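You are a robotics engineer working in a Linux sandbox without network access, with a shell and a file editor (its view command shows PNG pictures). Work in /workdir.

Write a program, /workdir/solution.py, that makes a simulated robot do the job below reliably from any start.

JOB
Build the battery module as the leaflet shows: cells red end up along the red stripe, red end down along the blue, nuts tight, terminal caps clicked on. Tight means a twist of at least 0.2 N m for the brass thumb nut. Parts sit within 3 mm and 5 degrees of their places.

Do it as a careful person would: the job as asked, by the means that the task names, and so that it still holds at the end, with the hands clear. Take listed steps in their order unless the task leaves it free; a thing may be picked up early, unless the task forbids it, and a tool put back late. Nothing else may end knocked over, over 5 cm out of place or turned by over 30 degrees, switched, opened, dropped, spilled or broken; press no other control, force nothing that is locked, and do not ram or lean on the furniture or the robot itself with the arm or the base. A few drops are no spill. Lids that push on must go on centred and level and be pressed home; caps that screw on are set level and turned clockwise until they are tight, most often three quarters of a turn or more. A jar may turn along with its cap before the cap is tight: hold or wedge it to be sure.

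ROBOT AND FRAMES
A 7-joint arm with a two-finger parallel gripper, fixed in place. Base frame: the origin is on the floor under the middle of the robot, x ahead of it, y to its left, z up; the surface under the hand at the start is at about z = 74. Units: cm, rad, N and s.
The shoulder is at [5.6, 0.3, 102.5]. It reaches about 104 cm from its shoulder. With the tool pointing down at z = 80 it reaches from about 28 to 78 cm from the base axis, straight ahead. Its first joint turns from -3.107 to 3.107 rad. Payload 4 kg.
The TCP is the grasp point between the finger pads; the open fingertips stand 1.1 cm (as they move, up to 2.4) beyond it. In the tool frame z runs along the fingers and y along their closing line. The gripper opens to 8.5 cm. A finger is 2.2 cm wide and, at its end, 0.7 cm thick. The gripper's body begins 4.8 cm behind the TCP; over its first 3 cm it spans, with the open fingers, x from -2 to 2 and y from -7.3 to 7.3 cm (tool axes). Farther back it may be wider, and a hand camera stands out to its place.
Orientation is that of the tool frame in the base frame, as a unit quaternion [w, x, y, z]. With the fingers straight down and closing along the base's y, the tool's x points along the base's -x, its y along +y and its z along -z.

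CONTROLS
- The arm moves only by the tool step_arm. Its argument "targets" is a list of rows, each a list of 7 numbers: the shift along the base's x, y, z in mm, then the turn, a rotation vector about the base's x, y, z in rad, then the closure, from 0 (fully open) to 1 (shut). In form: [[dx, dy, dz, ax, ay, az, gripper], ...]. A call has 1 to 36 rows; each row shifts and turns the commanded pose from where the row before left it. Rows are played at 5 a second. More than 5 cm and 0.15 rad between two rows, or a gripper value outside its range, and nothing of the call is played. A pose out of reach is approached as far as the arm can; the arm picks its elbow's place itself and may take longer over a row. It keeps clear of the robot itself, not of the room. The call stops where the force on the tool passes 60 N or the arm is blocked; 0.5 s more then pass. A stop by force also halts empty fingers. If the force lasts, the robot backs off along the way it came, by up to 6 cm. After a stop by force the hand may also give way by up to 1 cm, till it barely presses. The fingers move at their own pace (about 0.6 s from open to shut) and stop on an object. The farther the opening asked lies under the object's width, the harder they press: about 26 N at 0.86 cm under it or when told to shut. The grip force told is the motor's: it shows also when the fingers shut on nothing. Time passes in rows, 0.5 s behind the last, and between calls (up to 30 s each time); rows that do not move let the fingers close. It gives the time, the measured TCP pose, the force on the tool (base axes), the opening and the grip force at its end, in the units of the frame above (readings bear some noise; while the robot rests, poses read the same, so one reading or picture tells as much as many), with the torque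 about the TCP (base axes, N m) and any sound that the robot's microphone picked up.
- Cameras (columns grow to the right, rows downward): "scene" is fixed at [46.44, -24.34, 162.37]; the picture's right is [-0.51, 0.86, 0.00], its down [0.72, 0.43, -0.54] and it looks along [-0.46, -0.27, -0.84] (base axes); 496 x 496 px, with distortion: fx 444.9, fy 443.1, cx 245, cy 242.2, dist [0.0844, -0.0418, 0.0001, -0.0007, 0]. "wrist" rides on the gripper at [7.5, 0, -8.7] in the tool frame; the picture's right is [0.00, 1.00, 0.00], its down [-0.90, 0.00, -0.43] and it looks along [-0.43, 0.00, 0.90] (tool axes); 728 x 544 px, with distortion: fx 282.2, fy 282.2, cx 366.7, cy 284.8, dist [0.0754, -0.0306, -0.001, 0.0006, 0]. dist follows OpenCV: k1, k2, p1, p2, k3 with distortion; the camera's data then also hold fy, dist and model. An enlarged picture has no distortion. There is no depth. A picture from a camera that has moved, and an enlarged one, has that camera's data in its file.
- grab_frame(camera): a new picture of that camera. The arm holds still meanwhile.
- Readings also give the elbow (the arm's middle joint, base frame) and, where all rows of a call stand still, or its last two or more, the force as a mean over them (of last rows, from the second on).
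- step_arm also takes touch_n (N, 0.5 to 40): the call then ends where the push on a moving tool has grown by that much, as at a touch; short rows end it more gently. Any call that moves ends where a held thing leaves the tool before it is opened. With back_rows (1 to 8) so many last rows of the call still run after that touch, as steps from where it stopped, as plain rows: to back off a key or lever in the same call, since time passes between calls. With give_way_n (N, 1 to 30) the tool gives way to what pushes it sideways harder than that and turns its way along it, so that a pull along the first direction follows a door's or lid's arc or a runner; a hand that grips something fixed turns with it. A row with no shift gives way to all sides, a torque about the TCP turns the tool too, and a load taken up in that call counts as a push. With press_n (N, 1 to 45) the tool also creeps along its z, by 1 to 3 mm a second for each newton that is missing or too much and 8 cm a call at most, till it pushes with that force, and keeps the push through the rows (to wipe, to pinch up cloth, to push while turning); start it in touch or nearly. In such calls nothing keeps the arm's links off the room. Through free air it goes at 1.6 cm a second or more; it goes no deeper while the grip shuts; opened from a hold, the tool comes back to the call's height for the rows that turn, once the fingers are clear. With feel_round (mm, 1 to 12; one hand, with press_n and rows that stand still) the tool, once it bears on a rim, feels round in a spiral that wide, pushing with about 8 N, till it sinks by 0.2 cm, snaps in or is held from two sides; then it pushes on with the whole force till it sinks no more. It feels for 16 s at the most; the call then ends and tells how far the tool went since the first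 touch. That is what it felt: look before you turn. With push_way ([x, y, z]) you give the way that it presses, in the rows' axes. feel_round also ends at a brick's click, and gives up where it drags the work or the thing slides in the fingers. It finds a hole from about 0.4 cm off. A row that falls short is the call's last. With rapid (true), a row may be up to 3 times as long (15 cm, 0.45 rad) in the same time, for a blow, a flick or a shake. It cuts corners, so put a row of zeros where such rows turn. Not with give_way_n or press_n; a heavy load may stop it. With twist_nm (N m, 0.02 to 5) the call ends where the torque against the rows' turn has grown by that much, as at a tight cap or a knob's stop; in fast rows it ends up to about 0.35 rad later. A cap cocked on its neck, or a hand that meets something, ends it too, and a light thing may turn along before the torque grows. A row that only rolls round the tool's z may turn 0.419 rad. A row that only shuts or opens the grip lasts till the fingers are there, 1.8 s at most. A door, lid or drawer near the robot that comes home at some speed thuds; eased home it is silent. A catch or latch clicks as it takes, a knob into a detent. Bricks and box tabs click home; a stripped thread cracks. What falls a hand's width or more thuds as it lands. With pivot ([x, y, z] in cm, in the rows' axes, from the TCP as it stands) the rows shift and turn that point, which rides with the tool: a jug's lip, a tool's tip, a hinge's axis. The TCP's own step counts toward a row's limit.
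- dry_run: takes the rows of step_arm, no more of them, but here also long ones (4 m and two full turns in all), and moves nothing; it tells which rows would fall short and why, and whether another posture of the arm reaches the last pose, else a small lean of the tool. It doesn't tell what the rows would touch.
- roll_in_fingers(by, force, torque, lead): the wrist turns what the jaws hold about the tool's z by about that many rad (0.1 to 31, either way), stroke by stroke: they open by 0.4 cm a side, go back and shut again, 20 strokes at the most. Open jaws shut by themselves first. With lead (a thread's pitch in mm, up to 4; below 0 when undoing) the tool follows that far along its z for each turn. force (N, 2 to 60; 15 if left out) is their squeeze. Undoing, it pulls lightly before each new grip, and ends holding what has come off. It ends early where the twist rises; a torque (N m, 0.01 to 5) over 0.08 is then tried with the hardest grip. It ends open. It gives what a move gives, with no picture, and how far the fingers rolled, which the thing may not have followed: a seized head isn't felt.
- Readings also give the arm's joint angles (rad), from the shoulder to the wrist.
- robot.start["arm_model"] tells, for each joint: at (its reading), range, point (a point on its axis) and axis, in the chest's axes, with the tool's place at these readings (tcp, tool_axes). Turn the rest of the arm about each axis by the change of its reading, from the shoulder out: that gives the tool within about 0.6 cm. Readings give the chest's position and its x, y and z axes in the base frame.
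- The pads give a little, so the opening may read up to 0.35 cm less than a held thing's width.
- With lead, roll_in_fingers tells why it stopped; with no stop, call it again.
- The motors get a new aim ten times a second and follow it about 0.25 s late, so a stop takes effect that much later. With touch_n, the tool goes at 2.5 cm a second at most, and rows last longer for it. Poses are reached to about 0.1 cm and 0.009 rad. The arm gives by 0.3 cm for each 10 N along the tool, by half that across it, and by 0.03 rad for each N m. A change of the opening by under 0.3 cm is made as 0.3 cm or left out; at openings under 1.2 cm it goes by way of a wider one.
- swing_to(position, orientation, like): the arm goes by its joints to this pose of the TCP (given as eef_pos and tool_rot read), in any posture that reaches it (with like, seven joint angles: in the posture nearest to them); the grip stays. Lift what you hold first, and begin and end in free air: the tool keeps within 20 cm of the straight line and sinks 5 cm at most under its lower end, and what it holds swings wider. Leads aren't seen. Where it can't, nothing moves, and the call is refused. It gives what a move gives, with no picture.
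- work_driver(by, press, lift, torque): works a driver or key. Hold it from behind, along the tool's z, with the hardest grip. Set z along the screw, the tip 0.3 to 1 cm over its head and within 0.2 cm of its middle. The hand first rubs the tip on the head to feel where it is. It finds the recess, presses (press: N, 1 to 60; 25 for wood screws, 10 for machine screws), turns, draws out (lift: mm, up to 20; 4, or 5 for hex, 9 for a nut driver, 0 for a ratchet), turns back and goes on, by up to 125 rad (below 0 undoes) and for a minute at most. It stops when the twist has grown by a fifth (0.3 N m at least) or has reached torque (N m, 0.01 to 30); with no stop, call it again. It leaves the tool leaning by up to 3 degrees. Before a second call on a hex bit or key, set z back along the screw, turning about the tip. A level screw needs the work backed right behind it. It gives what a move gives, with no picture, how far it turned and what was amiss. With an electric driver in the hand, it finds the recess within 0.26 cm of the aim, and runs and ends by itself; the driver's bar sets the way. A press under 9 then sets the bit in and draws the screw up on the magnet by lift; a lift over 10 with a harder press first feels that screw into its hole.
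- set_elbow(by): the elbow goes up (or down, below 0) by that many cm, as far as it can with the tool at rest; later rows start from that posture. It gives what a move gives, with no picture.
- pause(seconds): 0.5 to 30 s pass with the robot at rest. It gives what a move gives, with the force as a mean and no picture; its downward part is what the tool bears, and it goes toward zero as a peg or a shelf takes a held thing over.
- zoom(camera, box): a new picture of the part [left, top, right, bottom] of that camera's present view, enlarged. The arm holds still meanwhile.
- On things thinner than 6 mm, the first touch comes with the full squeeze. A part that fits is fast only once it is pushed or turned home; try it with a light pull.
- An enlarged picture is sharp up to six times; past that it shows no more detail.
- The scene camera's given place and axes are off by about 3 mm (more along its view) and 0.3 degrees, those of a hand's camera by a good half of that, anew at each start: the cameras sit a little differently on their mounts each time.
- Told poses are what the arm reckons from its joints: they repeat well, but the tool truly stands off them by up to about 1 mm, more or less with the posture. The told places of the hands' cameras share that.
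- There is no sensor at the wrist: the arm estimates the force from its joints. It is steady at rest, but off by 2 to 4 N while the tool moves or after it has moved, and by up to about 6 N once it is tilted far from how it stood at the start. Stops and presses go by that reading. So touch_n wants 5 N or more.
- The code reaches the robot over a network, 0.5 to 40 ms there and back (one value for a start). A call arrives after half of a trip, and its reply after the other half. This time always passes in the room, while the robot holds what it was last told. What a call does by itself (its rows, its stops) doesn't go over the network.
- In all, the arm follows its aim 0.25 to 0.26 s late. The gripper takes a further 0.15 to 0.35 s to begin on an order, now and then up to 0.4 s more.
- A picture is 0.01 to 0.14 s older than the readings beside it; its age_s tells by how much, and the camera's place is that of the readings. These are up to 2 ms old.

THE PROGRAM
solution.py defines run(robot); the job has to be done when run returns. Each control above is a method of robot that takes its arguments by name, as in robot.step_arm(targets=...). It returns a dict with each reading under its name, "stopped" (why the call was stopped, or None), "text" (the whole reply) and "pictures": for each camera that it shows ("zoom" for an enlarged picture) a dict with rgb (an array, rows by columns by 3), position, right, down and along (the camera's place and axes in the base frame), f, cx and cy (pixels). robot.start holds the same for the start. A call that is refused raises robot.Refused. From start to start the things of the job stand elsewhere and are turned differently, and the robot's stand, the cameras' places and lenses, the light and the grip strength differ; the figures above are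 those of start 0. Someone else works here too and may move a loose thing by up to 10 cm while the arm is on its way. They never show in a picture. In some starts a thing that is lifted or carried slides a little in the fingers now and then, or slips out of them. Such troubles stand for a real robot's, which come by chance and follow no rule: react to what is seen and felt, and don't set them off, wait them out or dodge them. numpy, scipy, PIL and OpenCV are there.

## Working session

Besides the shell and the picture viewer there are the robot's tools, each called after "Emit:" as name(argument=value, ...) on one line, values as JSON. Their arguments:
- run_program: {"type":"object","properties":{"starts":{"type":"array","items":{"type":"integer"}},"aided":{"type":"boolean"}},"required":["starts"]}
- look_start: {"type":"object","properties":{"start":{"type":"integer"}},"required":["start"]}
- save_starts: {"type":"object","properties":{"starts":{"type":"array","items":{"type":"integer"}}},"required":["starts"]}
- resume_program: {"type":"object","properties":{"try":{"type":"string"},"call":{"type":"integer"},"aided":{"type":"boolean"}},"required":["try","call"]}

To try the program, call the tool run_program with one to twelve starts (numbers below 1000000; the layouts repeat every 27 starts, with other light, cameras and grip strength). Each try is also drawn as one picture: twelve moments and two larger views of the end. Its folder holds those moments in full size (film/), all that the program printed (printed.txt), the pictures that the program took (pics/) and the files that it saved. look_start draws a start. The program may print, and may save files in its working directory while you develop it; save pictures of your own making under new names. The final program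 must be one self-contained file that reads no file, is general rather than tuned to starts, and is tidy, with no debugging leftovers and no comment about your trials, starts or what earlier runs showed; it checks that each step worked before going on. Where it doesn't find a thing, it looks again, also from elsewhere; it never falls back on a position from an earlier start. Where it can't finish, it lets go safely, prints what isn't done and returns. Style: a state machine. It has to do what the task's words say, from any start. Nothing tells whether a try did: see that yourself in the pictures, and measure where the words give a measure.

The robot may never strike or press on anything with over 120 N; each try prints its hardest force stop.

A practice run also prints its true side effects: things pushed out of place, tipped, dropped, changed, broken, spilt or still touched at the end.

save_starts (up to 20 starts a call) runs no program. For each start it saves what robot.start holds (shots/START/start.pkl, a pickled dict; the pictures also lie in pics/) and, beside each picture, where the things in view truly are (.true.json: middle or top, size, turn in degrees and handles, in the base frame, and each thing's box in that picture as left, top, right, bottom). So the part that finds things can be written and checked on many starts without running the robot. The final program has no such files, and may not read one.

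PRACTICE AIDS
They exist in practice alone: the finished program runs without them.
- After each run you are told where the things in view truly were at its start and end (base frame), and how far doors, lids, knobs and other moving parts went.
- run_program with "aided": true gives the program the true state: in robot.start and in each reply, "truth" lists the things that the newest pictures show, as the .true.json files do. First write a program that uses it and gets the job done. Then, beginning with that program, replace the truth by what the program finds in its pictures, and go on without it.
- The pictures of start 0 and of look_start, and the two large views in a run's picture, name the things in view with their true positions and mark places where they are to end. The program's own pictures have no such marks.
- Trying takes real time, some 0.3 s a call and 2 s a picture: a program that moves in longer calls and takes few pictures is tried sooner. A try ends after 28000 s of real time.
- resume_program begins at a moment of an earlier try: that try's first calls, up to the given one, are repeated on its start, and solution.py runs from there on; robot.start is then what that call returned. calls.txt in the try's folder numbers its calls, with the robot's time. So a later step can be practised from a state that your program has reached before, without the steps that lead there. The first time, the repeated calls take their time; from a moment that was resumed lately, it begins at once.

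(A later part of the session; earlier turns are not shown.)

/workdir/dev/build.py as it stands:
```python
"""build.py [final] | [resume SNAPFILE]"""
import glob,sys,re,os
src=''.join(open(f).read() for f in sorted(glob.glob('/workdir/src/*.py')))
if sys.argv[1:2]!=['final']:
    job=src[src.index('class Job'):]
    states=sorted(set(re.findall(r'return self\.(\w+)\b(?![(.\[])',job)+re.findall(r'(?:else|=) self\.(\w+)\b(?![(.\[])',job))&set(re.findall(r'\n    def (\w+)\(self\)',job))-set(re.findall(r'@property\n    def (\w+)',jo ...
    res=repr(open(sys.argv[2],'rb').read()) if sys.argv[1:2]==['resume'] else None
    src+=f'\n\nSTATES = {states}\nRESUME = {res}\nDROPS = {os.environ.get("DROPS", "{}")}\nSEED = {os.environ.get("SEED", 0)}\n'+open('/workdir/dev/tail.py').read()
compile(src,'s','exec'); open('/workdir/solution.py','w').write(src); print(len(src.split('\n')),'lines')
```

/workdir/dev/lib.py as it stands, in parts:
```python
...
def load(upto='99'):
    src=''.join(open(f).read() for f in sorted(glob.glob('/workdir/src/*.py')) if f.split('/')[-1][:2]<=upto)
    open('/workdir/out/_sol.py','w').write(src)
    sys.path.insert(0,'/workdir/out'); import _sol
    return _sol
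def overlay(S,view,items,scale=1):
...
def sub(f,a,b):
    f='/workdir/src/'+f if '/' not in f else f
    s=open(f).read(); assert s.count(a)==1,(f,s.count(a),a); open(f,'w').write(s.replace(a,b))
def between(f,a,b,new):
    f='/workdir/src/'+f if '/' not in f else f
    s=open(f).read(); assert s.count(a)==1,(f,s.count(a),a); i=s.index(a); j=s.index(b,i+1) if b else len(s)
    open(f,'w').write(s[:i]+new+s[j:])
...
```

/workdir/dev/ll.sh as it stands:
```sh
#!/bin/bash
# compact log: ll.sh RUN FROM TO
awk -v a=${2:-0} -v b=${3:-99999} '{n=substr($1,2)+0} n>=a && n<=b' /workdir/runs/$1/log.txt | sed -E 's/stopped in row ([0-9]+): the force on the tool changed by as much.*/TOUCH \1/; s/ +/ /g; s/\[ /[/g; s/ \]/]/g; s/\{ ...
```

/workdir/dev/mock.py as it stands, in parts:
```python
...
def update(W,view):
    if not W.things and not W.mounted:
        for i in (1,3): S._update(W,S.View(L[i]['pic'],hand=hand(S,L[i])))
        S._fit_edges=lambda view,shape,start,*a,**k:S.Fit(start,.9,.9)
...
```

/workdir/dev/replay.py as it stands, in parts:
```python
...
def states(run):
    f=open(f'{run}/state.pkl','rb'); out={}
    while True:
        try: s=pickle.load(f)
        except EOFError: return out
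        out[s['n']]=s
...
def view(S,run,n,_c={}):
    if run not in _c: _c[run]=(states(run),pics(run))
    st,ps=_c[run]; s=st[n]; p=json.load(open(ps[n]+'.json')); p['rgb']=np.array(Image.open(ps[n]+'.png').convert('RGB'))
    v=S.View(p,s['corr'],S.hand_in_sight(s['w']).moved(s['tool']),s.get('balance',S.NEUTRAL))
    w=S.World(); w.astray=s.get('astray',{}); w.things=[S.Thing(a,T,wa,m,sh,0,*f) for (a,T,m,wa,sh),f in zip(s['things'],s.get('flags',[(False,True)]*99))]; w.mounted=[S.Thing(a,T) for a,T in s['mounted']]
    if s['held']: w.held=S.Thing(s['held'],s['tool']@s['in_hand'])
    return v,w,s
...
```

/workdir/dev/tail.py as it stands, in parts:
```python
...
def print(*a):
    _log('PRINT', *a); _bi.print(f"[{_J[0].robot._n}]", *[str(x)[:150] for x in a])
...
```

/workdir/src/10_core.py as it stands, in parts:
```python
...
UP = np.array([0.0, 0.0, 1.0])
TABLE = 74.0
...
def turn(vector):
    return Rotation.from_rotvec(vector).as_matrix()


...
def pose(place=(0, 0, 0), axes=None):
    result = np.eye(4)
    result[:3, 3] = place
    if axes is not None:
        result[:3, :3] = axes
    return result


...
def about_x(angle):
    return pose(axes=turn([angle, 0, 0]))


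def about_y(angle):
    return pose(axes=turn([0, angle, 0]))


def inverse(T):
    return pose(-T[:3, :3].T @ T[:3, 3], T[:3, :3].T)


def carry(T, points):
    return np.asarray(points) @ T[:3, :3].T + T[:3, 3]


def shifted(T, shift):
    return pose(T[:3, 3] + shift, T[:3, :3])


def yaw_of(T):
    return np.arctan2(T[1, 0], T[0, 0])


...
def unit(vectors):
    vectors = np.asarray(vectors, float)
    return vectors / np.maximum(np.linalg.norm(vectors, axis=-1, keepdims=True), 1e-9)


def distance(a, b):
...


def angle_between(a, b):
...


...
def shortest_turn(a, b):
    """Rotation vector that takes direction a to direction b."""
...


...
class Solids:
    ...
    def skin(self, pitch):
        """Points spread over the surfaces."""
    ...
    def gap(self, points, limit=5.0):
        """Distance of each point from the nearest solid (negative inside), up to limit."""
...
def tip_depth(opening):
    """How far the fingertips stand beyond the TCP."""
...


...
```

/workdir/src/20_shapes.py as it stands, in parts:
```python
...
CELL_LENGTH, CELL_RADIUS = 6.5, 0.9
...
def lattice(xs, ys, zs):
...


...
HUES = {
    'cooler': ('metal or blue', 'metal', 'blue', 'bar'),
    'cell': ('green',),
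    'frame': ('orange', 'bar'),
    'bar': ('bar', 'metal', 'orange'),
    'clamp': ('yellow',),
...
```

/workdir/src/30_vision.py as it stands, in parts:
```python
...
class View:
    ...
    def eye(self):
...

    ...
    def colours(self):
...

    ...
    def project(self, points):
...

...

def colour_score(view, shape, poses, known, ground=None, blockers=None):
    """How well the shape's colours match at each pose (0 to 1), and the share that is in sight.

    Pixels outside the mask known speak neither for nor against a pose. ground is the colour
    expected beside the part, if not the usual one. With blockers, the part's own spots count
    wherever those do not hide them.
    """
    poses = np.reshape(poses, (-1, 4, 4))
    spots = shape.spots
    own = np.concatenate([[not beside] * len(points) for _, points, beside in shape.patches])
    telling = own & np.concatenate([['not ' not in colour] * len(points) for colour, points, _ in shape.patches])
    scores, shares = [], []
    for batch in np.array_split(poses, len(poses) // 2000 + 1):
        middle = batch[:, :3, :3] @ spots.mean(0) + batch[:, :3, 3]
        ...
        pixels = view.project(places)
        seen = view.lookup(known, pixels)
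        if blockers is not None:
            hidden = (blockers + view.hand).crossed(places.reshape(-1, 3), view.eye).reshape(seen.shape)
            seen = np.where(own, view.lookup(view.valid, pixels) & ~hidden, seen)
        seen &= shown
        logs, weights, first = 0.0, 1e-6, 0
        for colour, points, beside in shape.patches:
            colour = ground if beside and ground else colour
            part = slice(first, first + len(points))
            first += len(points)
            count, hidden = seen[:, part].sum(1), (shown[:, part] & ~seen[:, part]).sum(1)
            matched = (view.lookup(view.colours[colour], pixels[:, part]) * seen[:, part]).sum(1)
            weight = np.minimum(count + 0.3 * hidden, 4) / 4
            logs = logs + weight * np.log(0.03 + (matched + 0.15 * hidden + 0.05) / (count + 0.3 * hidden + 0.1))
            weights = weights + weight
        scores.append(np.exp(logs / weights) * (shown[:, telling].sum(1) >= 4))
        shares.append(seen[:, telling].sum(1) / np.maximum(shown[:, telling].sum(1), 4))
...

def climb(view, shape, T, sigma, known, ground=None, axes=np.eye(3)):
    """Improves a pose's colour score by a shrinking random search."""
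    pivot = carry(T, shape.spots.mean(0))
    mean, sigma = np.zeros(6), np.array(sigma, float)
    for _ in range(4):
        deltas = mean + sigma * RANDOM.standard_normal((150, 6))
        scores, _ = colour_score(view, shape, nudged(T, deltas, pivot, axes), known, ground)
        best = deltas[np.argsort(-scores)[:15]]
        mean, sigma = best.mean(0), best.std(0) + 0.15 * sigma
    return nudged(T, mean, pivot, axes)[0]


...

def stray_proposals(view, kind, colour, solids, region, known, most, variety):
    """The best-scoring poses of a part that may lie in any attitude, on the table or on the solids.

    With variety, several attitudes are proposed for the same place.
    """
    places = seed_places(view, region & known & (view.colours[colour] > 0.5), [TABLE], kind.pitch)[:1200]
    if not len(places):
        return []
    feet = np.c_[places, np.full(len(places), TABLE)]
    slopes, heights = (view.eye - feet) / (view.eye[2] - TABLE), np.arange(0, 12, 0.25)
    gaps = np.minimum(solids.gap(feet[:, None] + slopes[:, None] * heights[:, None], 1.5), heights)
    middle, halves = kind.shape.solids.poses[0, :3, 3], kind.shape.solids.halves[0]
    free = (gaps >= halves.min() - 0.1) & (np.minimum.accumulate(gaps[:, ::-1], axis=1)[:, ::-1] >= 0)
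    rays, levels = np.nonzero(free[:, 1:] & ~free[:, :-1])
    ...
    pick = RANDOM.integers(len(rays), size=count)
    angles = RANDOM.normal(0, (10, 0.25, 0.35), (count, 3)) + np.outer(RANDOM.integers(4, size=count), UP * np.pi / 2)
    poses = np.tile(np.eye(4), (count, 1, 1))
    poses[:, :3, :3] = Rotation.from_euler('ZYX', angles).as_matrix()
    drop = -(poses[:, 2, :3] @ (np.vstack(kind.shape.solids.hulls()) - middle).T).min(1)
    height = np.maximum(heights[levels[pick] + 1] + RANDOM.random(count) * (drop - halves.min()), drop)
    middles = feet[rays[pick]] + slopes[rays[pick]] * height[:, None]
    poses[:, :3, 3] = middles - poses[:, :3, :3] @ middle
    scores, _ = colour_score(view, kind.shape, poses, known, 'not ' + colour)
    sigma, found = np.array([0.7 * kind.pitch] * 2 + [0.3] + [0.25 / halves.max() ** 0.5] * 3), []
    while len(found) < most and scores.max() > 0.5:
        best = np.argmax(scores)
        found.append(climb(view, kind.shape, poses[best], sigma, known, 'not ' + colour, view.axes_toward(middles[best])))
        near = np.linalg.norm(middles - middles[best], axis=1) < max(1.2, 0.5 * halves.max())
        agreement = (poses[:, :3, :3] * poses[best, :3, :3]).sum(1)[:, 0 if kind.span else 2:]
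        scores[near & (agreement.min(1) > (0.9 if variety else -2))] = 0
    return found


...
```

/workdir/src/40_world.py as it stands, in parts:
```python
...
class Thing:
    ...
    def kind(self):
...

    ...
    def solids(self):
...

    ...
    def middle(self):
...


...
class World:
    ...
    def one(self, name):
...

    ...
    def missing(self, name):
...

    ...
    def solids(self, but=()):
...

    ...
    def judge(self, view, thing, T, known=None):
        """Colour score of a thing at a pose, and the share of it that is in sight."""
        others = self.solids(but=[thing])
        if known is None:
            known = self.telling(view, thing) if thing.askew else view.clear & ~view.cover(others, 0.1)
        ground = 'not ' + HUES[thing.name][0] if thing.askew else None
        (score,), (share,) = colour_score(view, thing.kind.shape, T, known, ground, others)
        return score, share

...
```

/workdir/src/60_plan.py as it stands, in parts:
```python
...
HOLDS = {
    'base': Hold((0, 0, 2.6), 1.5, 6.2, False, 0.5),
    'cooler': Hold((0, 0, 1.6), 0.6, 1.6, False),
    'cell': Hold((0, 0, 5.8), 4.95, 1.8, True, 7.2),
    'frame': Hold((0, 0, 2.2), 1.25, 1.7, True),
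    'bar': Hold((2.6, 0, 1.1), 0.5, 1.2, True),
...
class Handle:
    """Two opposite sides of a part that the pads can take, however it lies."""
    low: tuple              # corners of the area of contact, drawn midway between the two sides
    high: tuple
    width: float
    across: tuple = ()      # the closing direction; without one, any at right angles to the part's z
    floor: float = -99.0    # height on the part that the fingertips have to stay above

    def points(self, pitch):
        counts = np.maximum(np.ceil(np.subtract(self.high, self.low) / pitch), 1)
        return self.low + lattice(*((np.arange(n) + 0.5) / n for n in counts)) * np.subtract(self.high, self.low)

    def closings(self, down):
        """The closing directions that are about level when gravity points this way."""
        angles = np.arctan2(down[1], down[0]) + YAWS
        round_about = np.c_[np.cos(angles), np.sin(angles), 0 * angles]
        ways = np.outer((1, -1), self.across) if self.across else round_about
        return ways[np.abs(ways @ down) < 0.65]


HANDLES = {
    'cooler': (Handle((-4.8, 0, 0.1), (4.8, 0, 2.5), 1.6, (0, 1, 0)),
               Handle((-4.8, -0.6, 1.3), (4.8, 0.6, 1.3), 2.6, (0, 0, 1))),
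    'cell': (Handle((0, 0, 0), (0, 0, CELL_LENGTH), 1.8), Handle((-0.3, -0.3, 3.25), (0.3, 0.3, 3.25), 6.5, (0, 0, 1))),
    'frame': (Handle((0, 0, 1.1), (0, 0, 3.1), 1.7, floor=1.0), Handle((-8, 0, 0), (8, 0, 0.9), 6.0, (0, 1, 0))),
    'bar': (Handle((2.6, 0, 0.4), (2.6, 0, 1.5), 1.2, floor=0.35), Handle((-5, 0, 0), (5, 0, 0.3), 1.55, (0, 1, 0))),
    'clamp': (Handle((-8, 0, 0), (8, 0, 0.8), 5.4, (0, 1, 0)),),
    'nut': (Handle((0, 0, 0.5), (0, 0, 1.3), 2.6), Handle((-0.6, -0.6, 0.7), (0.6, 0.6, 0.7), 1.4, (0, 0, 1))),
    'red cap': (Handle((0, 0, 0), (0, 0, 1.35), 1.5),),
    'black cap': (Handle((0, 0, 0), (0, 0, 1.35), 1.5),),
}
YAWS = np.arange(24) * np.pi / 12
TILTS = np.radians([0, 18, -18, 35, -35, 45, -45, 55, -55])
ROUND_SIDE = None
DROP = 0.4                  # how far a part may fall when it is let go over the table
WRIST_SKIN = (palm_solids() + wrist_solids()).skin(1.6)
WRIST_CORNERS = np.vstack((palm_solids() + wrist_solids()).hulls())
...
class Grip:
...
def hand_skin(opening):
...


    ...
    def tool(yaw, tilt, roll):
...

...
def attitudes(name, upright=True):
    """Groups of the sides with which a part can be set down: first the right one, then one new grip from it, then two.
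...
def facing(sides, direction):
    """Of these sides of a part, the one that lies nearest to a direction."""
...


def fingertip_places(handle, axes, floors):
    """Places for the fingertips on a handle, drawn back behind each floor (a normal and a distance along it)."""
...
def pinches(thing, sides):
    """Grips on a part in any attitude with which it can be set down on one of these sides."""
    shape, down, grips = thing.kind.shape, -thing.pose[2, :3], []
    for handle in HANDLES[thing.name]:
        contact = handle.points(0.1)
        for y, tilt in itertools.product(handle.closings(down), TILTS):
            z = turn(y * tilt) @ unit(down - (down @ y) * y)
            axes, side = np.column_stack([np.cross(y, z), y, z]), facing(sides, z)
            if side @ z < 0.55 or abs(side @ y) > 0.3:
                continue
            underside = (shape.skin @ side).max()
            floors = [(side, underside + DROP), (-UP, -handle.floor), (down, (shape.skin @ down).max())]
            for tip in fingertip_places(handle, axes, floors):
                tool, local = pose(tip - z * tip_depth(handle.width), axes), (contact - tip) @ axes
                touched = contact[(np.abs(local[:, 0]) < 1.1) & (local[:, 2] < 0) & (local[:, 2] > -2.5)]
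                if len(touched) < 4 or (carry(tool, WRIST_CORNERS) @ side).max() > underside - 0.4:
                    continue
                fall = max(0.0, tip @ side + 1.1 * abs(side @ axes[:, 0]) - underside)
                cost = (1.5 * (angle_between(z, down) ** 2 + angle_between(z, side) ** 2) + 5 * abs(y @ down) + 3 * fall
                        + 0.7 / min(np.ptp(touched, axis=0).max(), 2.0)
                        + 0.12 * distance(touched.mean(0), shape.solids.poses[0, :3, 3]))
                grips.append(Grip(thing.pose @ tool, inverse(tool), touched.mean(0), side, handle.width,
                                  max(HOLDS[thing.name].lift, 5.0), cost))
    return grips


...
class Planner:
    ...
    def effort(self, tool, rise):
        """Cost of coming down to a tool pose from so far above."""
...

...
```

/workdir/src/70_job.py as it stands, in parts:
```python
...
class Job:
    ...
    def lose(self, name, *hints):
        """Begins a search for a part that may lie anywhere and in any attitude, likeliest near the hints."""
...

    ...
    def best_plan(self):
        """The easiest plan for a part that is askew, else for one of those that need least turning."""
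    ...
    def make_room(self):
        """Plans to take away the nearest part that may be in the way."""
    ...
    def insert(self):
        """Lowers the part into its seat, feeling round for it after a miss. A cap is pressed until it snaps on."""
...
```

```bash
cd /workdir; grep -A1 "STATE take\|STATE set_down" /tmp/mock/log.txt | grep "plan" | cut -c1-200 | head -30; for s in 2 3 7 9 10; do python dev/mock.py $s 2>&1 | tail -3; done
```

```text
[25 31s]    plan cooler mounts cost 1.16 w 1.6 open 3.0 z [ 0.  0. -1.] way [0. 0. 1.] c [0.  0.  1.6]
[43 51s]    plan cell mounts cost 2.41 w 1.8 open 3.2 z [ 0.  0. -1.] way [0. 0. 1.] c [ 0.  -0.   0.7]
[61 73s]    plan cell mounts cost 2.83 w 1.8 open 3.2 z [ 0.1  -0.02 -1.  ] way [0. 0. 1.] c [ 0.  -0.   0.7]
[79 95s]    plan cell mounts cost 2.93 w 1.8 open 3.2 z [ 0.1  -0.02 -1.  ] way [0. 0. 1.] c [ 0.  -0.   0.7]
[97 117s]    plan cell to [ 23.1 -48.1  75.2] side [-1.   -0.01 -0.  ] cost 13.35 w 1.8 open 3.2 z [-0.71 -0.01 -0.71] way [0. 0. 1.] c [0.  0.  3.3]
[102 123s]    plan cell to [ 23.1 -48.1  75.2] side [-1.   -0.01 -0.  ] cost 13.35 w 1.8 open 3.2 z [-0.71 -0.01 -0.71] way [0. 0. 1.] c [0.  0.  3.3]
[112 138s]    plan cell to [ 20.  -49.   80.5] side [0. 0. 1.] cost 10.14 w 1.8 open 3.2 z [-0.55 -0.16 -0.82] way [0. 0. 1.] c [0.   0.   3.15]
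[117 144s]    plan cell to [ 20.  -49.   80.5] side [0. 0. 1.] cost 10.14 w 1.8 open 3.2 z [-0.55 -0.16 -0.82] way [0. 0. 1.] c [0.   0.   3.15]
[127 160s]    plan cell mounts cost 1.55 w 1.8 open 3.2 z [-0. -0. -1.] way [0. 0. 1.] c [ 0.  -0.   0.7]
[145 181s]    plan cell mounts cost 2.22 w 1.8 open 3.2 z [ 0. -0. -1.] way [0. 0. 1.] c [0.  0.  5.8]
[163 203s]    plan cell mounts cost 2.10 w 1.8 open 3.2 z [ 0. -0. -1.] way [0. 0. 1.] c [0.  0.  5.8]
[181 225s]    plan cell mounts cost 2.80 w 1.8 open 3.2 z [ 0.1  -0.02 -1.  ] way [0. 0. 1.] c [0.  0.  5.8]
[199 246s]    plan cell mounts cost 2.55 w 1.8 open 3.2 z [ 0.09 -0.05 -1.  ] way [0. 0. 1.] c [0.  0.  5.8]
[217 269s]    plan frame mounts cost 1.54 w 1.7 open 3.1 z [-0.11 -0.04 -0.99] way [0. 0. 1.] c [0.  0.  2.2]
[235 293s]    plan bar mounts cost 1.48 w 1.2 open 2.6 z [ 0. -0. -1.] way [0. 0. 1.] c [2.6 0.  1.1]
[253 317s]    plan bar mounts cost 1.63 w 1.2 open 2.6 z [ 0.  0. -1.] way [0. 0. 1.] c [2.6 0.  1.1]
[271 342s]    plan clamp mounts cost 2.35 w 5.4 open 6.8 z [-0.19 -0.06 -0.98] way [0. 0. 1.] c [0.   0.   0.45]
[289 366s]    plan nut mounts cost 1.56 w 2.6 open 4.0 z [-0. -0. -1.] way [0. 0. 1.] c [0.  0.  0.9]
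[311 391s]    plan nut to [-21. -41.  74.] side [-0. -0. -1.] cost 7.71 w 2.6 open 4.0 z [ 0.05 -0.09 -1.  ] way [0. 0. 1.] c [0.  0.  0.9]
[316 397s]    plan nut to [-21. -41.  74.] side [-0. -0. -1.] cost 7.71 w 2.6 open 4.0 z [ 0.05 -0.09 -1.  ] way [0. 0. 1.] c [0.  0.  0.9]
[324 407s]    plan nut mounts cost 1.49 w 2.6 open 4.0 z [-0.  0. -1.] way [0. 0. 1.] c [0.  0.  0.9]
[370 452s]    plan red cap mounts cost 1.01 w 1.5 open 2.9 z [ 0.  0. -1.] way [0. 0. 1.] c [0.  0.  0.9]
[388 471s]    plan black cap mounts cost 1.01 w 1.5 open 2.9 z [ 0.  0. -1.] way [0. 0. 1.] c [0.  0.  0.9]
[401] The module is built.
2 calls 401 sim 471 cpu 49
[383] The module is built.
3 calls 383 sim 446 cpu 38
[383] The module is built.
7 calls 383 sim 464 cpu 36
[382] The module is built.
9 calls 382 sim 449 cpu 33
[401] The module is built.
10 calls 401 sim 474 cpu 43
```

```bash
cd /workdir; ls runs/013_start12/snap* | tail -14 | xargs -n1 basename | tr '\n' ' '; W=170 dev/ll.sh 013_start12 338 346; ls runs/013_start34/snap* | xargs -n1 basename | tr '\n' ' '; grep -n "PRINT" runs/013_start34/log.txt | cut -c1-120 | head -12
```

```text
snap0308.pkl snap0332.pkl snap0343.pkl snap0357.pkl snap0359.pkl snap0361.pkl snap0363.pkl snap0365.pkl snap0367.pkl snap0369.pkl snap0371.pkl snap0373.pkl snap0375.pkl snap0377.pkl [338 683s] 1r [-0.015 -0.025 0.] p [54.01, 12.43, 76.67] F [-0.8, 0.4, -0.2] w 4.05 j37 -0.1 -0.1 
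[339 684s] 2r [0. 0. 0.] p [54.01, 12.43, 76.67] F [-0.7, 0.5, -0.2] w 2.55 j37 -0.1 -0.1 
[340 685s] 3r [0. 0. 3.5] p [53.97, 12.41, 80.22] F [1.3, -0.7, -1.4] w 2.55 j37 -0.1 -0.1 
[340 686s] STATE bring second nut
[341 686s] 18r [17.065 -17.742 7.683] p [63.64, 4.43, 88.11] F [-1.1, 0.1, -0.3] w 1.65 j37 0.1 -0.4 stopped in row 11: the held thing left the tool; the commanded pose i
[341 689s] PRINT Setback in bring: stopped in row 11: the held thing left the tool; the commanded pose is now the measured one
[341 689s] STATE recover second nut
[342 689s] 2r [0. 0. 0.] p [63.64, 4.42, 88.13] F [-0.9, 0.3, -0.1] w 8.51 j37 0.1 -0.4 
[343 690s] update 343 0.4s gone [] new [] missing {'nut': 1}
[343 690s] STATE choose second nut
[344 690s] 11r [-15.569 -17.315 19.89] p [48.06, -12.94, 108.01] F [1.4, -2.6, -0.5] w 8.51 j37 0.1 0.0 
[345 694s] update 345 0.6s gone [] new [] missing {'nut': 1}
[346 694s] 10r [-0.93 28.528 -0.005] p [47.12, 15.68, 108.05] F [1.5, -1.5, 0.1] w 8.51 j37 -0.2 -0.0 
snap0018.pkl snap0036.pkl snap0055.pkl snap0073.pkl snap0085.pkl snap0104.pkl snap0119.pkl snap0133.pkl snap0152.pkl snap0161.pkl snap0180.pkl snap0198.pkl snap0208.pkl snap0229.pkl snap0247.pkl snap0266.pkl snap0277.pkl snap0283.pkl snap0285.pkl snap0287.pkl snap0289.pkl snap0291.pkl snap0293.pkl snap0295.pkl snap0297.pkl snap0299.pkl snap0301.pkl snap0303.pkl 137:[82 137s] PRINT Setback in set_down: stopped in row 29: the held thing left the tool; the commanded pose is now the 
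230:[143 241s] PRINT Setback in set_down: stopped in row 30: the arm was blocked; the commanded pose is now the measured
254:[159 264s] PRINT Setback in take: stopped in row 5: the held thing left the tool; the commanded pose is now the meas
274:[171 290s] PRINT Setback in set_down: stopped in row 2: the arm was blocked (hand on something outside); the command
331:[205 349s] PRINT Setback in take: stopped in row 5: the held thing left the tool; the commanded pose is now the meas
451:[274 462s] PRINT Setback in set_down: stopped in row 14: the held thing left the tool; the commanded pose is now the
461:[281 476s] PRINT Setback in choose: no grip was found for the cell 4 on the red side
466:[283 478s] PRINT Setback in choose: no grip was found for the cell 4 on the red side
471:[285 481s] PRINT Setback in choose: no grip was found for the cell 4 on the red side
476:[287 483s] PRINT Setback in choose: no grip was found for the cell 4 on the red side
481:[289 486s] PRINT Setback in choose: no grip was found for the cell 4 on the red side
486:[291 488s] PRINT Setback in choose: no grip was found for the cell 4 on the red side
```

```bash
cd /workdir; python - <<'E'
import sys; sys.path.insert(0,'/workdir/dev')
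from lib import *
P='60_plan.py'
sub(P,"    floor: float = -99.0    # height on the part that the fingertips have to stay above\n","    floor: float = -99.0    # height on the part that the fingertips have to stay above\n    fall: float = 0.0       # how far they may stand beyond the side on which the part is to be set down\n")
between(P,"HANDLES = {","YAWS =",'''HANDLES = {
    'cooler': (Handle((-4.8, 0, 0.1), (4.8, 0, 2.5), 1.6, (0, 1, 0)),
               Handle((-4.8, -0.6, 1.3), (4.8, 0.6, 1.3), 2.6, (0, 0, 1))),
    'cell': (Handle((0, 0, 0), (0, 0, CELL_LENGTH), 1.8),
             Handle((-0.3, -0.3, 3.25), (0.3, 0.3, 3.25), CELL_LENGTH, (0, 0, 1))),
    'frame': (Handle((0, 0, 1.1), (0, 0, 3.1), 1.7, floor=1.0), Handle((-8, 0, 0), (8, 0, 0.9), 6.0, (0, 1, 0))),
    'bar': (Handle((2.6, 0, 0.4), (2.6, 0, 1.5), 1.2, floor=0.35),
            Handle((-5, 0, 0), (5, 0, 0.3), 1.55, (0, 1, 0), fall=0.4)),
    'clamp': (Handle((-8, 0, 0), (8, 0, 0.8), 5.4, (0, 1, 0)),),
    'nut': (Handle((0, 0, 0.5), (0, 0, 1.3), 2.6, fall=0.3),
            Handle((-0.6, -0.6, 0.7), (0.6, 0.6, 0.7), 1.4, (0, 0, 1))),
    'red cap': (Handle((0, 0, 0), (0, 0, 1.35), 1.5, fall=0.4),),
    'black cap': (Handle((0, 0, 0), (0, 0, 1.35), 1.5, fall=0.4),),
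}
''')
sub(P,"DROP = 0.4                  # how far a part may fall when it is let go over the table\n","")
sub(P,"underside + DROP)","underside + handle.fall)")
E
cat > dev/t_stray.py <<'E'
"""t_stray.py RUN NAME n1 n2 ...: stray search on recorded pictures"""
import sys; sys.path.insert(0,'/workdir/dev')
from lib import *; import replay
S=load(); run='/workdir/runs/'+sys.argv[1]; name=sys.argv[2]; ims=[]
for n in map(int,sys.argv[3:]):
    v,w,s=replay.view(S,run,n)
    if os.environ.get('DEL'):
        x,y=map(float,os.environ['DEL'].split(',')); w.things=[t for t in w.things if not(t.name==name and S.distance(t.middle[:2],(x,y))<4)]
    w.lose(name); old=list(w.things); t=time.time(); w.update(v)
    new=[x for x in w.things if x not in old and x.name==name]
    print(n,'%.1fs'%(time.time()-t),'missing',w.missing(name),[(x.middle.round(2).tolist(),x.askew,x.pose[:3,2].round(2).tolist(),round(x.merit,2)) for x in new])
    cv2.imwrite(f'/workdir/out/k{len(ims):02d}.png',overlay(S,v,[(x.name,x.kind.shape,x.pose) for x in new])[...,::-1]); ims.append(n)
E
python -c "
import sys; sys.path.insert(0,'dev'); import replay
print([n for n in replay.states('runs/013_start12') if n>340][:14])"; python dev/t_stray.py 013_start12 nut 343 345 347 349 351 353 355 357; W=150 dev/ll.sh 013_start12 346 358 | grep update
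```

```text
[343, 345, 347, 349, 351, 353, 355, 357, 359, 361, 363, 365, 367, 369]
343 0.9s missing 0 [([68.49, -1.5, 85.63], True, [-0.94, -0.31, 0.12], np.float64(1.75))]
345 1.1s missing 0 [([62.79, 6.75, 75.46], True, [-0.29, 0.18, 0.94], np.float64(2.21))]
347 0.9s missing 0 [([62.6, 6.46, 76.19], True, [-0.28, 0.13, 0.95], np.float64(2.3))]
349 0.9s missing 0 [([62.5, 6.47, 76.35], True, [0.39, -0.11, -0.91], np.float64(2.3))]
351 0.9s missing 0 [([62.98, 6.8, 75.34], True, [-0.32, 0.15, 0.94], np.float64(2.25))]
353 1.1s missing 0 [([64.82, 4.68, 84.0], True, [-0.9, -0.3, -0.32], np.float64(2.13))]
355 1.0s missing 0 [([62.23, 6.62, 74.9], False, [-0.0, 0.0, 1.0], np.float64(2.23))]
357 0.6s missing 0 []
[347 697s] update 347 0.5s gone [] new [] missing {'nut': 1}
[349 699s] update 349 0.6s gone [] new [] missing {'nut': 1}
[351 702s] update 351 0.5s gone [] new [] missing {'nut': 1}
[353 705s] update 353 0.7s gone [] new [] missing {'nut': 1}
[355 708s] update 355 0.6s gone [] new ['nut[62.2 6.6]'] missing {}
[357 712s] update 357 0.6s
```

```bash
cd /workdir; python - <<'E'
import cv2,numpy as np,sys
sys.path.insert(0,'dev'); from lib import *; import replay
S=load(); out=[]
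for i,n in enumerate((343,345,347,349,353,355)):
    v,w,s=replay.view(S,'/workdir/runs/013_start12',n)
    c=v.project(np.array([64.5,4.5,77.])).astype(int); im=cv2.imread(f'out/k{i if i<4 else i+1:02d}.png')
    r=130 if i==0 else 65
    im=cv2.copyMakeBorder(im,200,200,200,200,0)[c[1]+200-r:c[1]+200+r,c[0]+200-r:c[0]+200+r]
    out.append(cv2.resize(im,(420,420),interpolation=cv2.INTER_CUBIC))
cv2.imwrite('out/m.png',np.vstack([np.hstack(out[:3]),np.hstack(out[3:])]))
E
grep -i "nut" runs/013_start12/*.txt | grep -v "log.txt\|printed" | head -5; ls runs/013_start12 | grep -v "jpg\|snap"
```

```text
calls.txt
film
film.png
log.txt
pics
printed.txt
solution.py
state.pkl
```

View /workdir/out/m.png

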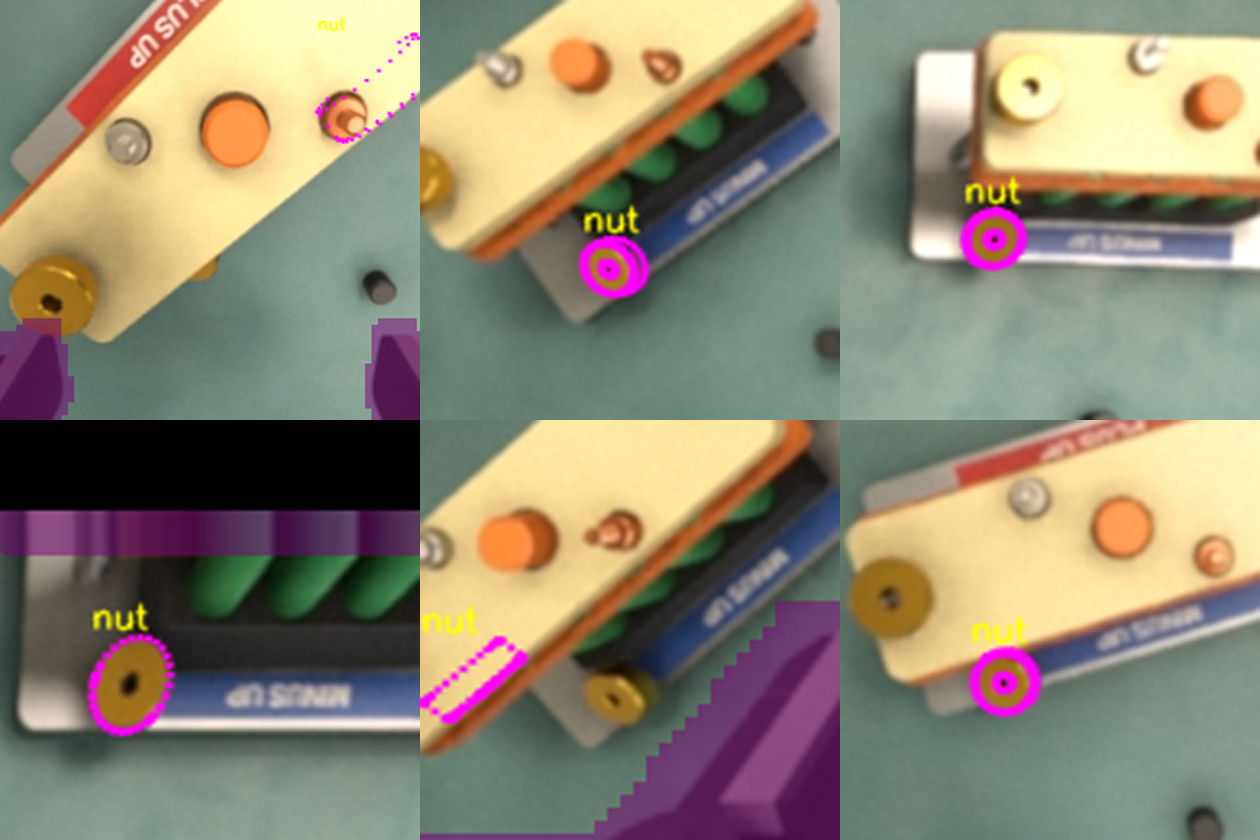

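```bash
cd /workdir; python - <<'E'
import sys; sys.path.insert(0,'/workdir/dev')
from lib import *
V='30_vision.py'; W='40_world.py'
sub(V,"def colour_score(view, shape, poses, known, ground=None, blockers=None):","def colour_score(view, shape, poses, known, hue=None, blockers=None):")
sub(V,"""Pixels outside the mask known speak neither for nor against a pose. ground is the colour
    expected beside the part, if not the usual one. With blockers, the part's own spots count
    wherever those do not hide them.""","""Pixels outside the mask known speak neither for nor against a pose. With a hue, the part may lie
    on anything: its first patch has to show that hue, and its surroundings must not. With blockers,
    the part's own spots count wherever those do not hide them.""")
sub(V,"            colour = ground if beside and ground else colour\n","            if hue and (beside or not first):\n                colour = 'not ' * beside + hue\n")
sub(V,"def climb(view, shape, T, sigma, known, ground=None, axes=np.eye(3)):","def climb(view, shape, T, sigma, known, hue=None, axes=np.eye(3)):")
sub(V,"pivot, axes), known, ground)","pivot, axes), known, hue)")
sub(V,"def stray_proposals(view, kind, colour, solids,","def stray_proposals(view, kind, hue, solids,")
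sub(V,"region & known & (view.colours[colour] > 0.5), [TABLE]","region & known & (view.colours[hue] > 0.5), [TABLE]")
sub(V,"poses, known, 'not ' + colour)","poses, known, hue)")
sub(V,"sigma, known, 'not ' + colour, view.axes_toward","sigma, known, hue, view.axes_toward")
sub(W,"""        ground = 'not ' + HUES[thing.name][0] if thing.askew else None
""","""        hue = HUES[thing.name][0] if thing.askew else None
""")
sub(W,"T, known, ground, others)","T, known, hue, others)")
E
python dev/t_stray.py 013_start12 nut 343 345 347 349 351 353 355
cat > dev/t_snap.py <<'E'
import sys; sys.path.insert(0,'/workdir/dev')
from lib import *; import replay
np.set_printoptions(precision=2,suppress=True,linewidth=200)
S=load()
def show(p,t0):
    if p is None: print('  NO PLAN %.1fs'%(time.time()-t0)); return
    g=p.grip; print('  plan',p.thing.name,p.thing.middle,'mounts' if p.mounts else f'to {p.goal[:3,3]} side {g.side}',f'cost {p.cost:.2f} w {g.width} open {g.opening:.1f} z',g.tool[:3,2],'way',g.way,'c',g.centre,'%.1fs'%(time.time()-t0))
if __name__=='__main__':
    j=replay.job(S,'/workdir/runs/013_start12/snap0357.pkl'); w=j.world; n=w.one('nut'); b=w.one('base')
    print(S.carry(S.inverse(b.pose),n.middle))
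    for z,flip in (((-.29,.15,.945),0),((0,0,1),0),((-.29,.15,.945),1)):
        R=S.turn(S.shortest_turn(S.UP,z))@(S.about_x(np.pi)[:3,:3] if flip else np.eye(3)); n.pose=S.pose(np.array([62.6,6.46,76.2])-R@(0,0,.94),R); n.askew=True
        print(S.carry(S.inverse(b.pose),n.middle),w.solids(but=[n]).gap(n.skin).min()); t=time.time(); show(j.best_plan(),t)
    j=replay.job(S,'/workdir/runs/013_start34/snap0283.pkl'); w=j.world
    print([(t.name,t.middle,t.pose[:3,2]) for t in w.things if t.name in('cell','nut')])
    t=time.time(); p=j.best_plan(); show(p,t)
    t=time.time(); j.make_room(); show(j.plan,t)
E
python dev/t_snap.py
```

```text
343 0.9s missing 0 [([66.12, 7.77, 86.16], True, [-0.91, -0.34, 0.24], np.float64(1.71))]
345 1.1s missing 0 [([62.81, 6.75, 75.47], True, [-0.32, 0.18, 0.93], np.float64(2.22))]
347 1.0s missing 0 [([62.71, 6.39, 75.75], True, [0.38, -0.15, -0.91], np.float64(2.3))]
349 1.1s missing 0 [([62.96, 6.39, 75.63], True, [0.57, -0.04, -0.82], np.float64(2.31))]
351 1.0s missing 0 [([63.06, 7.01, 75.25], True, [0.33, 0.94, -0.08], np.float64(2.02))]
353 1.2s missing 0 [([62.57, 7.35, 74.85], True, [0.12, 0.62, -0.78], np.float64(2.12))]
355 1.1s missing 0 [([62.2, 6.68, 74.42], True, [-0.18, 0.12, -0.98], np.float64(2.28))]
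[6.5  4.39 0.9 ]
[6.22 4.08 2.17] -0.1789148839599341
  NO PLAN 1.1s
[6.23 4.09 2.16] -0.11250810983183523
  NO PLAN 1.5s
[6.24 4.09 2.23] -0.15392943807016346
  NO PLAN 0.9s
[('cell', array([49.51, -0.23, 74.9 ]), array([-0.19, -0.98,  0.  ])), ('nut', array([ 50.78, -17.69,  74.9 ]), array([0., 0., 1.])), ('nut', array([51.97, -2.7 , 74.9 ]), array([ 0., -0.,  1.]))]
  plan cell [49.51 -0.23 74.9 ] to [51. 26. 74.] side [-0. -0. -1.] cost 10.50 w 1.8 open 3.2 z [ 0.11  0.56 -0.82] way [0. 0. 1.] c [0.  0.  1.7] 2.4s
  plan nut [51.97 -2.7  74.9 ] to [ 41. -27.  74.] side [-0. -0. -1.] cost 6.57 w 2.6 open 4.0 z [ 0.  0. -1.] way [0. 0. 1.] c [0.  0.  0.9] 0.5s
```

```bash
cd /workdir; cat > /tmp/t.py <<'E'
import sys; sys.path.insert(0,'/workdir/dev')
from t_snap import *
j=replay.job(S,'/workdir/runs/013_start12/snap0357.pkl'); w=j.world; n=w.one('nut'); b=w.one('base')
z=(-.29,.15,.945); R=S.turn(S.shortest_turn(S.UP,z)); n.pose=S.pose(np.array([62.6,6.46,76.2])-R@(0,0,.94),R); n.askew=True
print('base yaw',S.yaw_of(b.pose),'z in base',b.pose[:3,:3].T@z)
o=w.solids(but=[n])
for sides in S.attitudes('nut'):
    gs=S.pinches(n,sides); rows=[]
    for g in gs:
        e=j.planner.effort(g.tool,g.lift)
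        f,u=(S.carry(g.tool,p) for p in S.hand_skin(round(g.width+.7,1)))
        rows.append((min(o.gap(f).min(),o.gap(u).min()-.4),o.gap(f).min(),o.gap(u).min()-.4,e,g.cost,*(b.pose[:3,:3].T@g.tool[:3,2]),*(b.pose[:3,:3].T@g.tool[:3,1]),g.width))
    print(len(gs)); print(np.array(sorted(rows,reverse=True)[:8]))
E
python /tmp/t.py
```

```text
base yaw 1.9049733449016923 z in base [0.24 0.22 0.94]
165
[[ 0.08  0.08  0.27   inf  3.42 -0.69 -0.44 -0.57 -0.49  0.87 -0.08  2.6 ]
 [ 0.08  0.08  0.27  0.08  3.42 -0.69 -0.44 -0.57  0.49 -0.87  0.08  2.6 ]
 [ 0.03  0.03  0.15   inf  2.23 -0.51 -0.49 -0.71  0.69 -0.73 -0.    2.6 ]
 [ 0.03  0.03  0.15   inf  2.23 -0.51 -0.49 -0.71 -0.69  0.73  0.    2.6 ]
 [ 0.02  0.02  0.72   inf  3.11 -0.59 -0.56 -0.57 -0.69  0.73  0.    2.6 ]
 [ 0.02  0.02  0.72   inf  3.11 -0.59 -0.56 -0.57  0.69 -0.73 -0.    2.6 ]
 [-0.01 -0.01  0.03   inf  2.12 -0.36 -0.45 -0.82 -0.84  0.53  0.08  2.6 ]
 [-0.01 -0.01  0.03   inf  2.12 -0.36 -0.45 -0.82  0.84 -0.53 -0.08  2.6 ]]
98
[[ 0.21  0.21  0.29  0.07  4.54 -0.69 -0.44 -0.57  0.49 -0.87  0.08  2.6 ]
 [ 0.02  0.02  0.76   inf  4.14 -0.59 -0.56 -0.57  0.69 -0.73 -0.    2.6 ]
 [-0.03 -0.03  1.26   inf  4.54 -0.48 -0.67 -0.57  0.84 -0.53 -0.08  2.6 ]
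 [-0.07 -0.07  1.91   inf  4.87 -0.34 -0.75 -0.57  0.94 -0.3  -0.16  2.6 ]
 [-0.11 -0.11  2.44   inf  5.27 -0.18 -0.81 -0.56  0.97 -0.05 -0.23  2.6 ]
 [-0.14 -0.14  1.5    inf  5.39  0.01 -0.83 -0.55  0.94  0.2  -0.28  2.6 ]
 [-0.14 -0.14  1.5    inf  5.39  0.01 -0.83 -0.55 -0.94 -0.2   0.28  2.6 ]
 [-0.18 -0.18  0.92   inf  5.64 -0.05 -0.73 -0.68  0.94  0.2  -0.28  2.6 ]]
0
[]
```

```bash
cd /workdir; python - <<'E'
import sys; sys.path.insert(0,'/workdir/dev')
from lib import *
P='60_plan.py'
between(P,"def fingertip_places","# ---------------------------------------------------------------- plans",'''def fingertip_places(handle, axes, floors):
    """Places for the fingertips on a handle, drawn back behind each floor (a normal and a distance along it)."""
    tips = handle.points(1.4)
    offsets = lattice((-0.6, 0, 0.6), 0, (0.4, 1.0)) if len(tips) < 3 else [UP]
    tips = (tips[:, None] + offsets @ axes.T).reshape(-1, 3)
    for normal, limit in floors * 6:
        corner = np.abs(normal @ axes[:, :2]) @ (1.1, handle.width / 2 + 0.5)
        back = normal - (normal @ axes[:, 1]) * axes[:, 1]
        tips -= np.outer(np.maximum(tips @ normal + corner + 0.16 - limit, 0), back / max(back @ back, 0.1))
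    return tips


def pinches(thing, sides):
    """Grips on a part in any attitude with which it can be set down on one of these sides."""
    shape, down, grips = thing.kind.shape, -thing.pose[2, :3], []
    for handle in HANDLES[thing.name]:
        contact = handle.points(0.1)
        for y, tilt in itertools.product(handle.closings(down), TILTS):
            z = turn(y * tilt) @ unit(down - (down @ y) * y)
            axes, side = np.column_stack([np.cross(y, z), y, z]), facing(sides, z)
            if side @ z < 0.55 or abs(side @ y) > 0.3:
                continue
            underside = (shape.skin @ side).max()
            floors = [(side, underside + handle.fall), (-UP, -handle.floor), (down, (shape.skin @ down).max())]
            leaning = 1.5 * (angle_between(z, down) ** 2 + angle_between(z, side) ** 2) + 5 * abs(y @ down)
            for tip in fingertip_places(handle, axes, floors):
                tool = pose(tip - z * tip_depth(handle.width), axes)
                beside, _, ahead = ((contact - tip) @ axes).T
                inside = np.minimum(1.1 - np.abs(beside), np.minimum(-ahead, 2.5 + ahead))
                touched = contact[inside > 0]
                if len(touched) < 4 or (carry(tool, WRIST_CORNERS) @ side).max() > underside - 0.4:
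                    continue
                fall = max(0.0, tip @ side + 1.1 * abs(side @ axes[:, 0]) - underside)
                looseness = 0.5 / min(np.ptp(touched, axis=0).max(), 2.0) + 0.3 / inside.max()
                lever = distance(touched.mean(0), shape.solids.poses[0, :3, 3])
                grips.append(Grip(thing.pose @ tool, inverse(tool), touched.mean(0), side, handle.width,
                                  max(HOLDS[thing.name].lift, 5.0), leaning + looseness + 2 * fall + 0.12 * lever))
    return grips


''')
E
python dev/t_snap.py; python /tmp/t.py | head -8
```

```text
[6.5  4.39 0.9 ]
[6.22 4.08 2.17] -0.1789148839599341
  plan nut [62.61  6.45 76.17] to [47. 33. 74.] side [-0. -0. -1.] cost 13.70 w 2.6 open 4.0 z [ 0.51 -0.26 -0.82] way [-0.51  0.26  0.82] c [0.   0.   1.05] 4.2s
[6.23 4.09 2.16] -0.11250810983183523
  plan nut [62.6   6.46 76.17] to [49. 38. 74.] side [-0. -0. -1.] cost 11.38 w 2.6 open 4.0 z [ 0.3   0.08 -0.95] way [-0.3  -0.08  0.95] c [0.   0.   0.95] 5.8s
[6.24 4.09 2.23] -0.15392943807016346
  NO PLAN 3.2s
[('cell', array([49.51, -0.23, 74.9 ]), array([-0.19, -0.98,  0.  ])), ('nut', array([ 50.78, -17.69,  74.9 ]), array([0., 0., 1.])), ('nut', array([51.97, -2.7 , 74.9 ]), array([ 0., -0.,  1.]))]
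  plan cell [49.51 -0.23 74.9 ] to [51. 26. 74.] side [-0. -0. -1.] cost 10.96 w 1.8 open 3.2 z [ 0.11  0.56 -0.82] way [0. 0. 1.] c [0.  0.  1.7] 2.1s
  plan nut [51.97 -2.7  74.9 ] to [ 41. -27.  74.] side [-0. -0. -1.] cost 6.56 w 2.6 open 4.0 z [ 0.  0. -1.] way [0. 0. 1.] c [0.  0.  0.9] 0.4s
base yaw 1.9049733449016923 z in base [0.24 0.22 0.94]
852
[[ 0.36  0.36  0.42   inf  3.13 -0.59 -0.56 -0.57  0.69 -0.73 -0.    2.6 ]
 [ 0.36  0.36  0.42   inf  3.13 -0.59 -0.56 -0.57 -0.69  0.73  0.    2.6 ]
 [ 0.31  0.31  0.31   inf  3.85 -0.69 -0.44 -0.57 -0.49  0.87 -0.08  2.6 ]
 [ 0.31  0.31  0.31  0.06  3.85 -0.69 -0.44 -0.57  0.49 -0.87  0.08  2.6 ]
 [ 0.31  0.31  0.35   inf  4.13 -0.69 -0.44 -0.57 -0.49  0.87 -0.08  2.6 ]
 [ 0.31  0.31  0.35  0.06  4.13 -0.69 -0.44 -0.57  0.49 -0.87  0.08  2.6 ]
```

```bash
cd /workdir; cat > dev/t_chain.py <<'E'
import sys; sys.path.insert(0,'/workdir/dev')
from t_snap import *
def lay(t,R,xy):
    t.pose=S.pose((0,0,0),R); t.pose[:3,3]=np.r_[xy-t.middle[:2],74-t.skin[:,2].min()]
X=lambda a:S.about_x(a)[:3,:3]; Y=lambda a:S.about_y(a)[:3,:3]
cases=[('nut',X(np.pi)),('nut',X(np.pi/2)),('nut',X(.35)),('red cap',X(np.pi)),('red cap',X(np.pi/2)),('cooler',X(np.pi/2)),('bar',X(1.85)),('bar',X(np.pi)@Y(.3)),('frame',X(np.pi)@Y(.28)),('frame',X(np.pi-.7)),('clamp',X(np.pi))]
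for name,R in cases:
    if sys.argv[1:] and name not in sys.argv[1:]: continue
    j=replay.job(S,'/workdir/runs/013_start12/snap0085.pkl'); w=j.world
    j.steps=[s for s in j.steps if s.name==name and not s.copper]; t=w.one(name); w.things=[x for x in w.things if x.name!=name or x is t]
    lay(t,S.turn(S.UP*.7)@R,np.array([45.,38.])); t.askew=True; print(name,R[2])
    for k in range(4):
        t0=time.time(); p=j.best_plan(); show(p,t0)
        if p is None or p.mounts: break
        t.pose=S.shifted(p.goal,S.UP*(74-S.carry(p.goal,t.kind.shape.skin)[:,2].min())); t.askew=p.goal[2,2]<.98
        if .1<p.goal[2,2]<.5: lay(t,np.eye(3),t.middle[:2]); t.askew=False
E
python dev/t_chain.py
```

```text
Traceback (most recent call last):
  File "/workdir/dev/t_chain.py", line 9, in <module>
    j=replay.job(S,'/workdir/runs/013_start12/snap0085.pkl'); w=j.world
  File "/workdir/dev/replay.py", line 22, in job
    s=pickle.load(open(snap,'rb')); j=S.Job.__new__(S.Job); j.world=w=S.World(); j.arm=type('A',(),dict(pose=S.pose(axes=S.pointing_down(0)))); j.planner=S.Planner(w,j.arm)
                  ~~~~^^^^^^^^^^^
FileNotFoundError: [Errno 2] No such file or directory: '/workdir/runs/013_start12/snap0085.pkl'
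```

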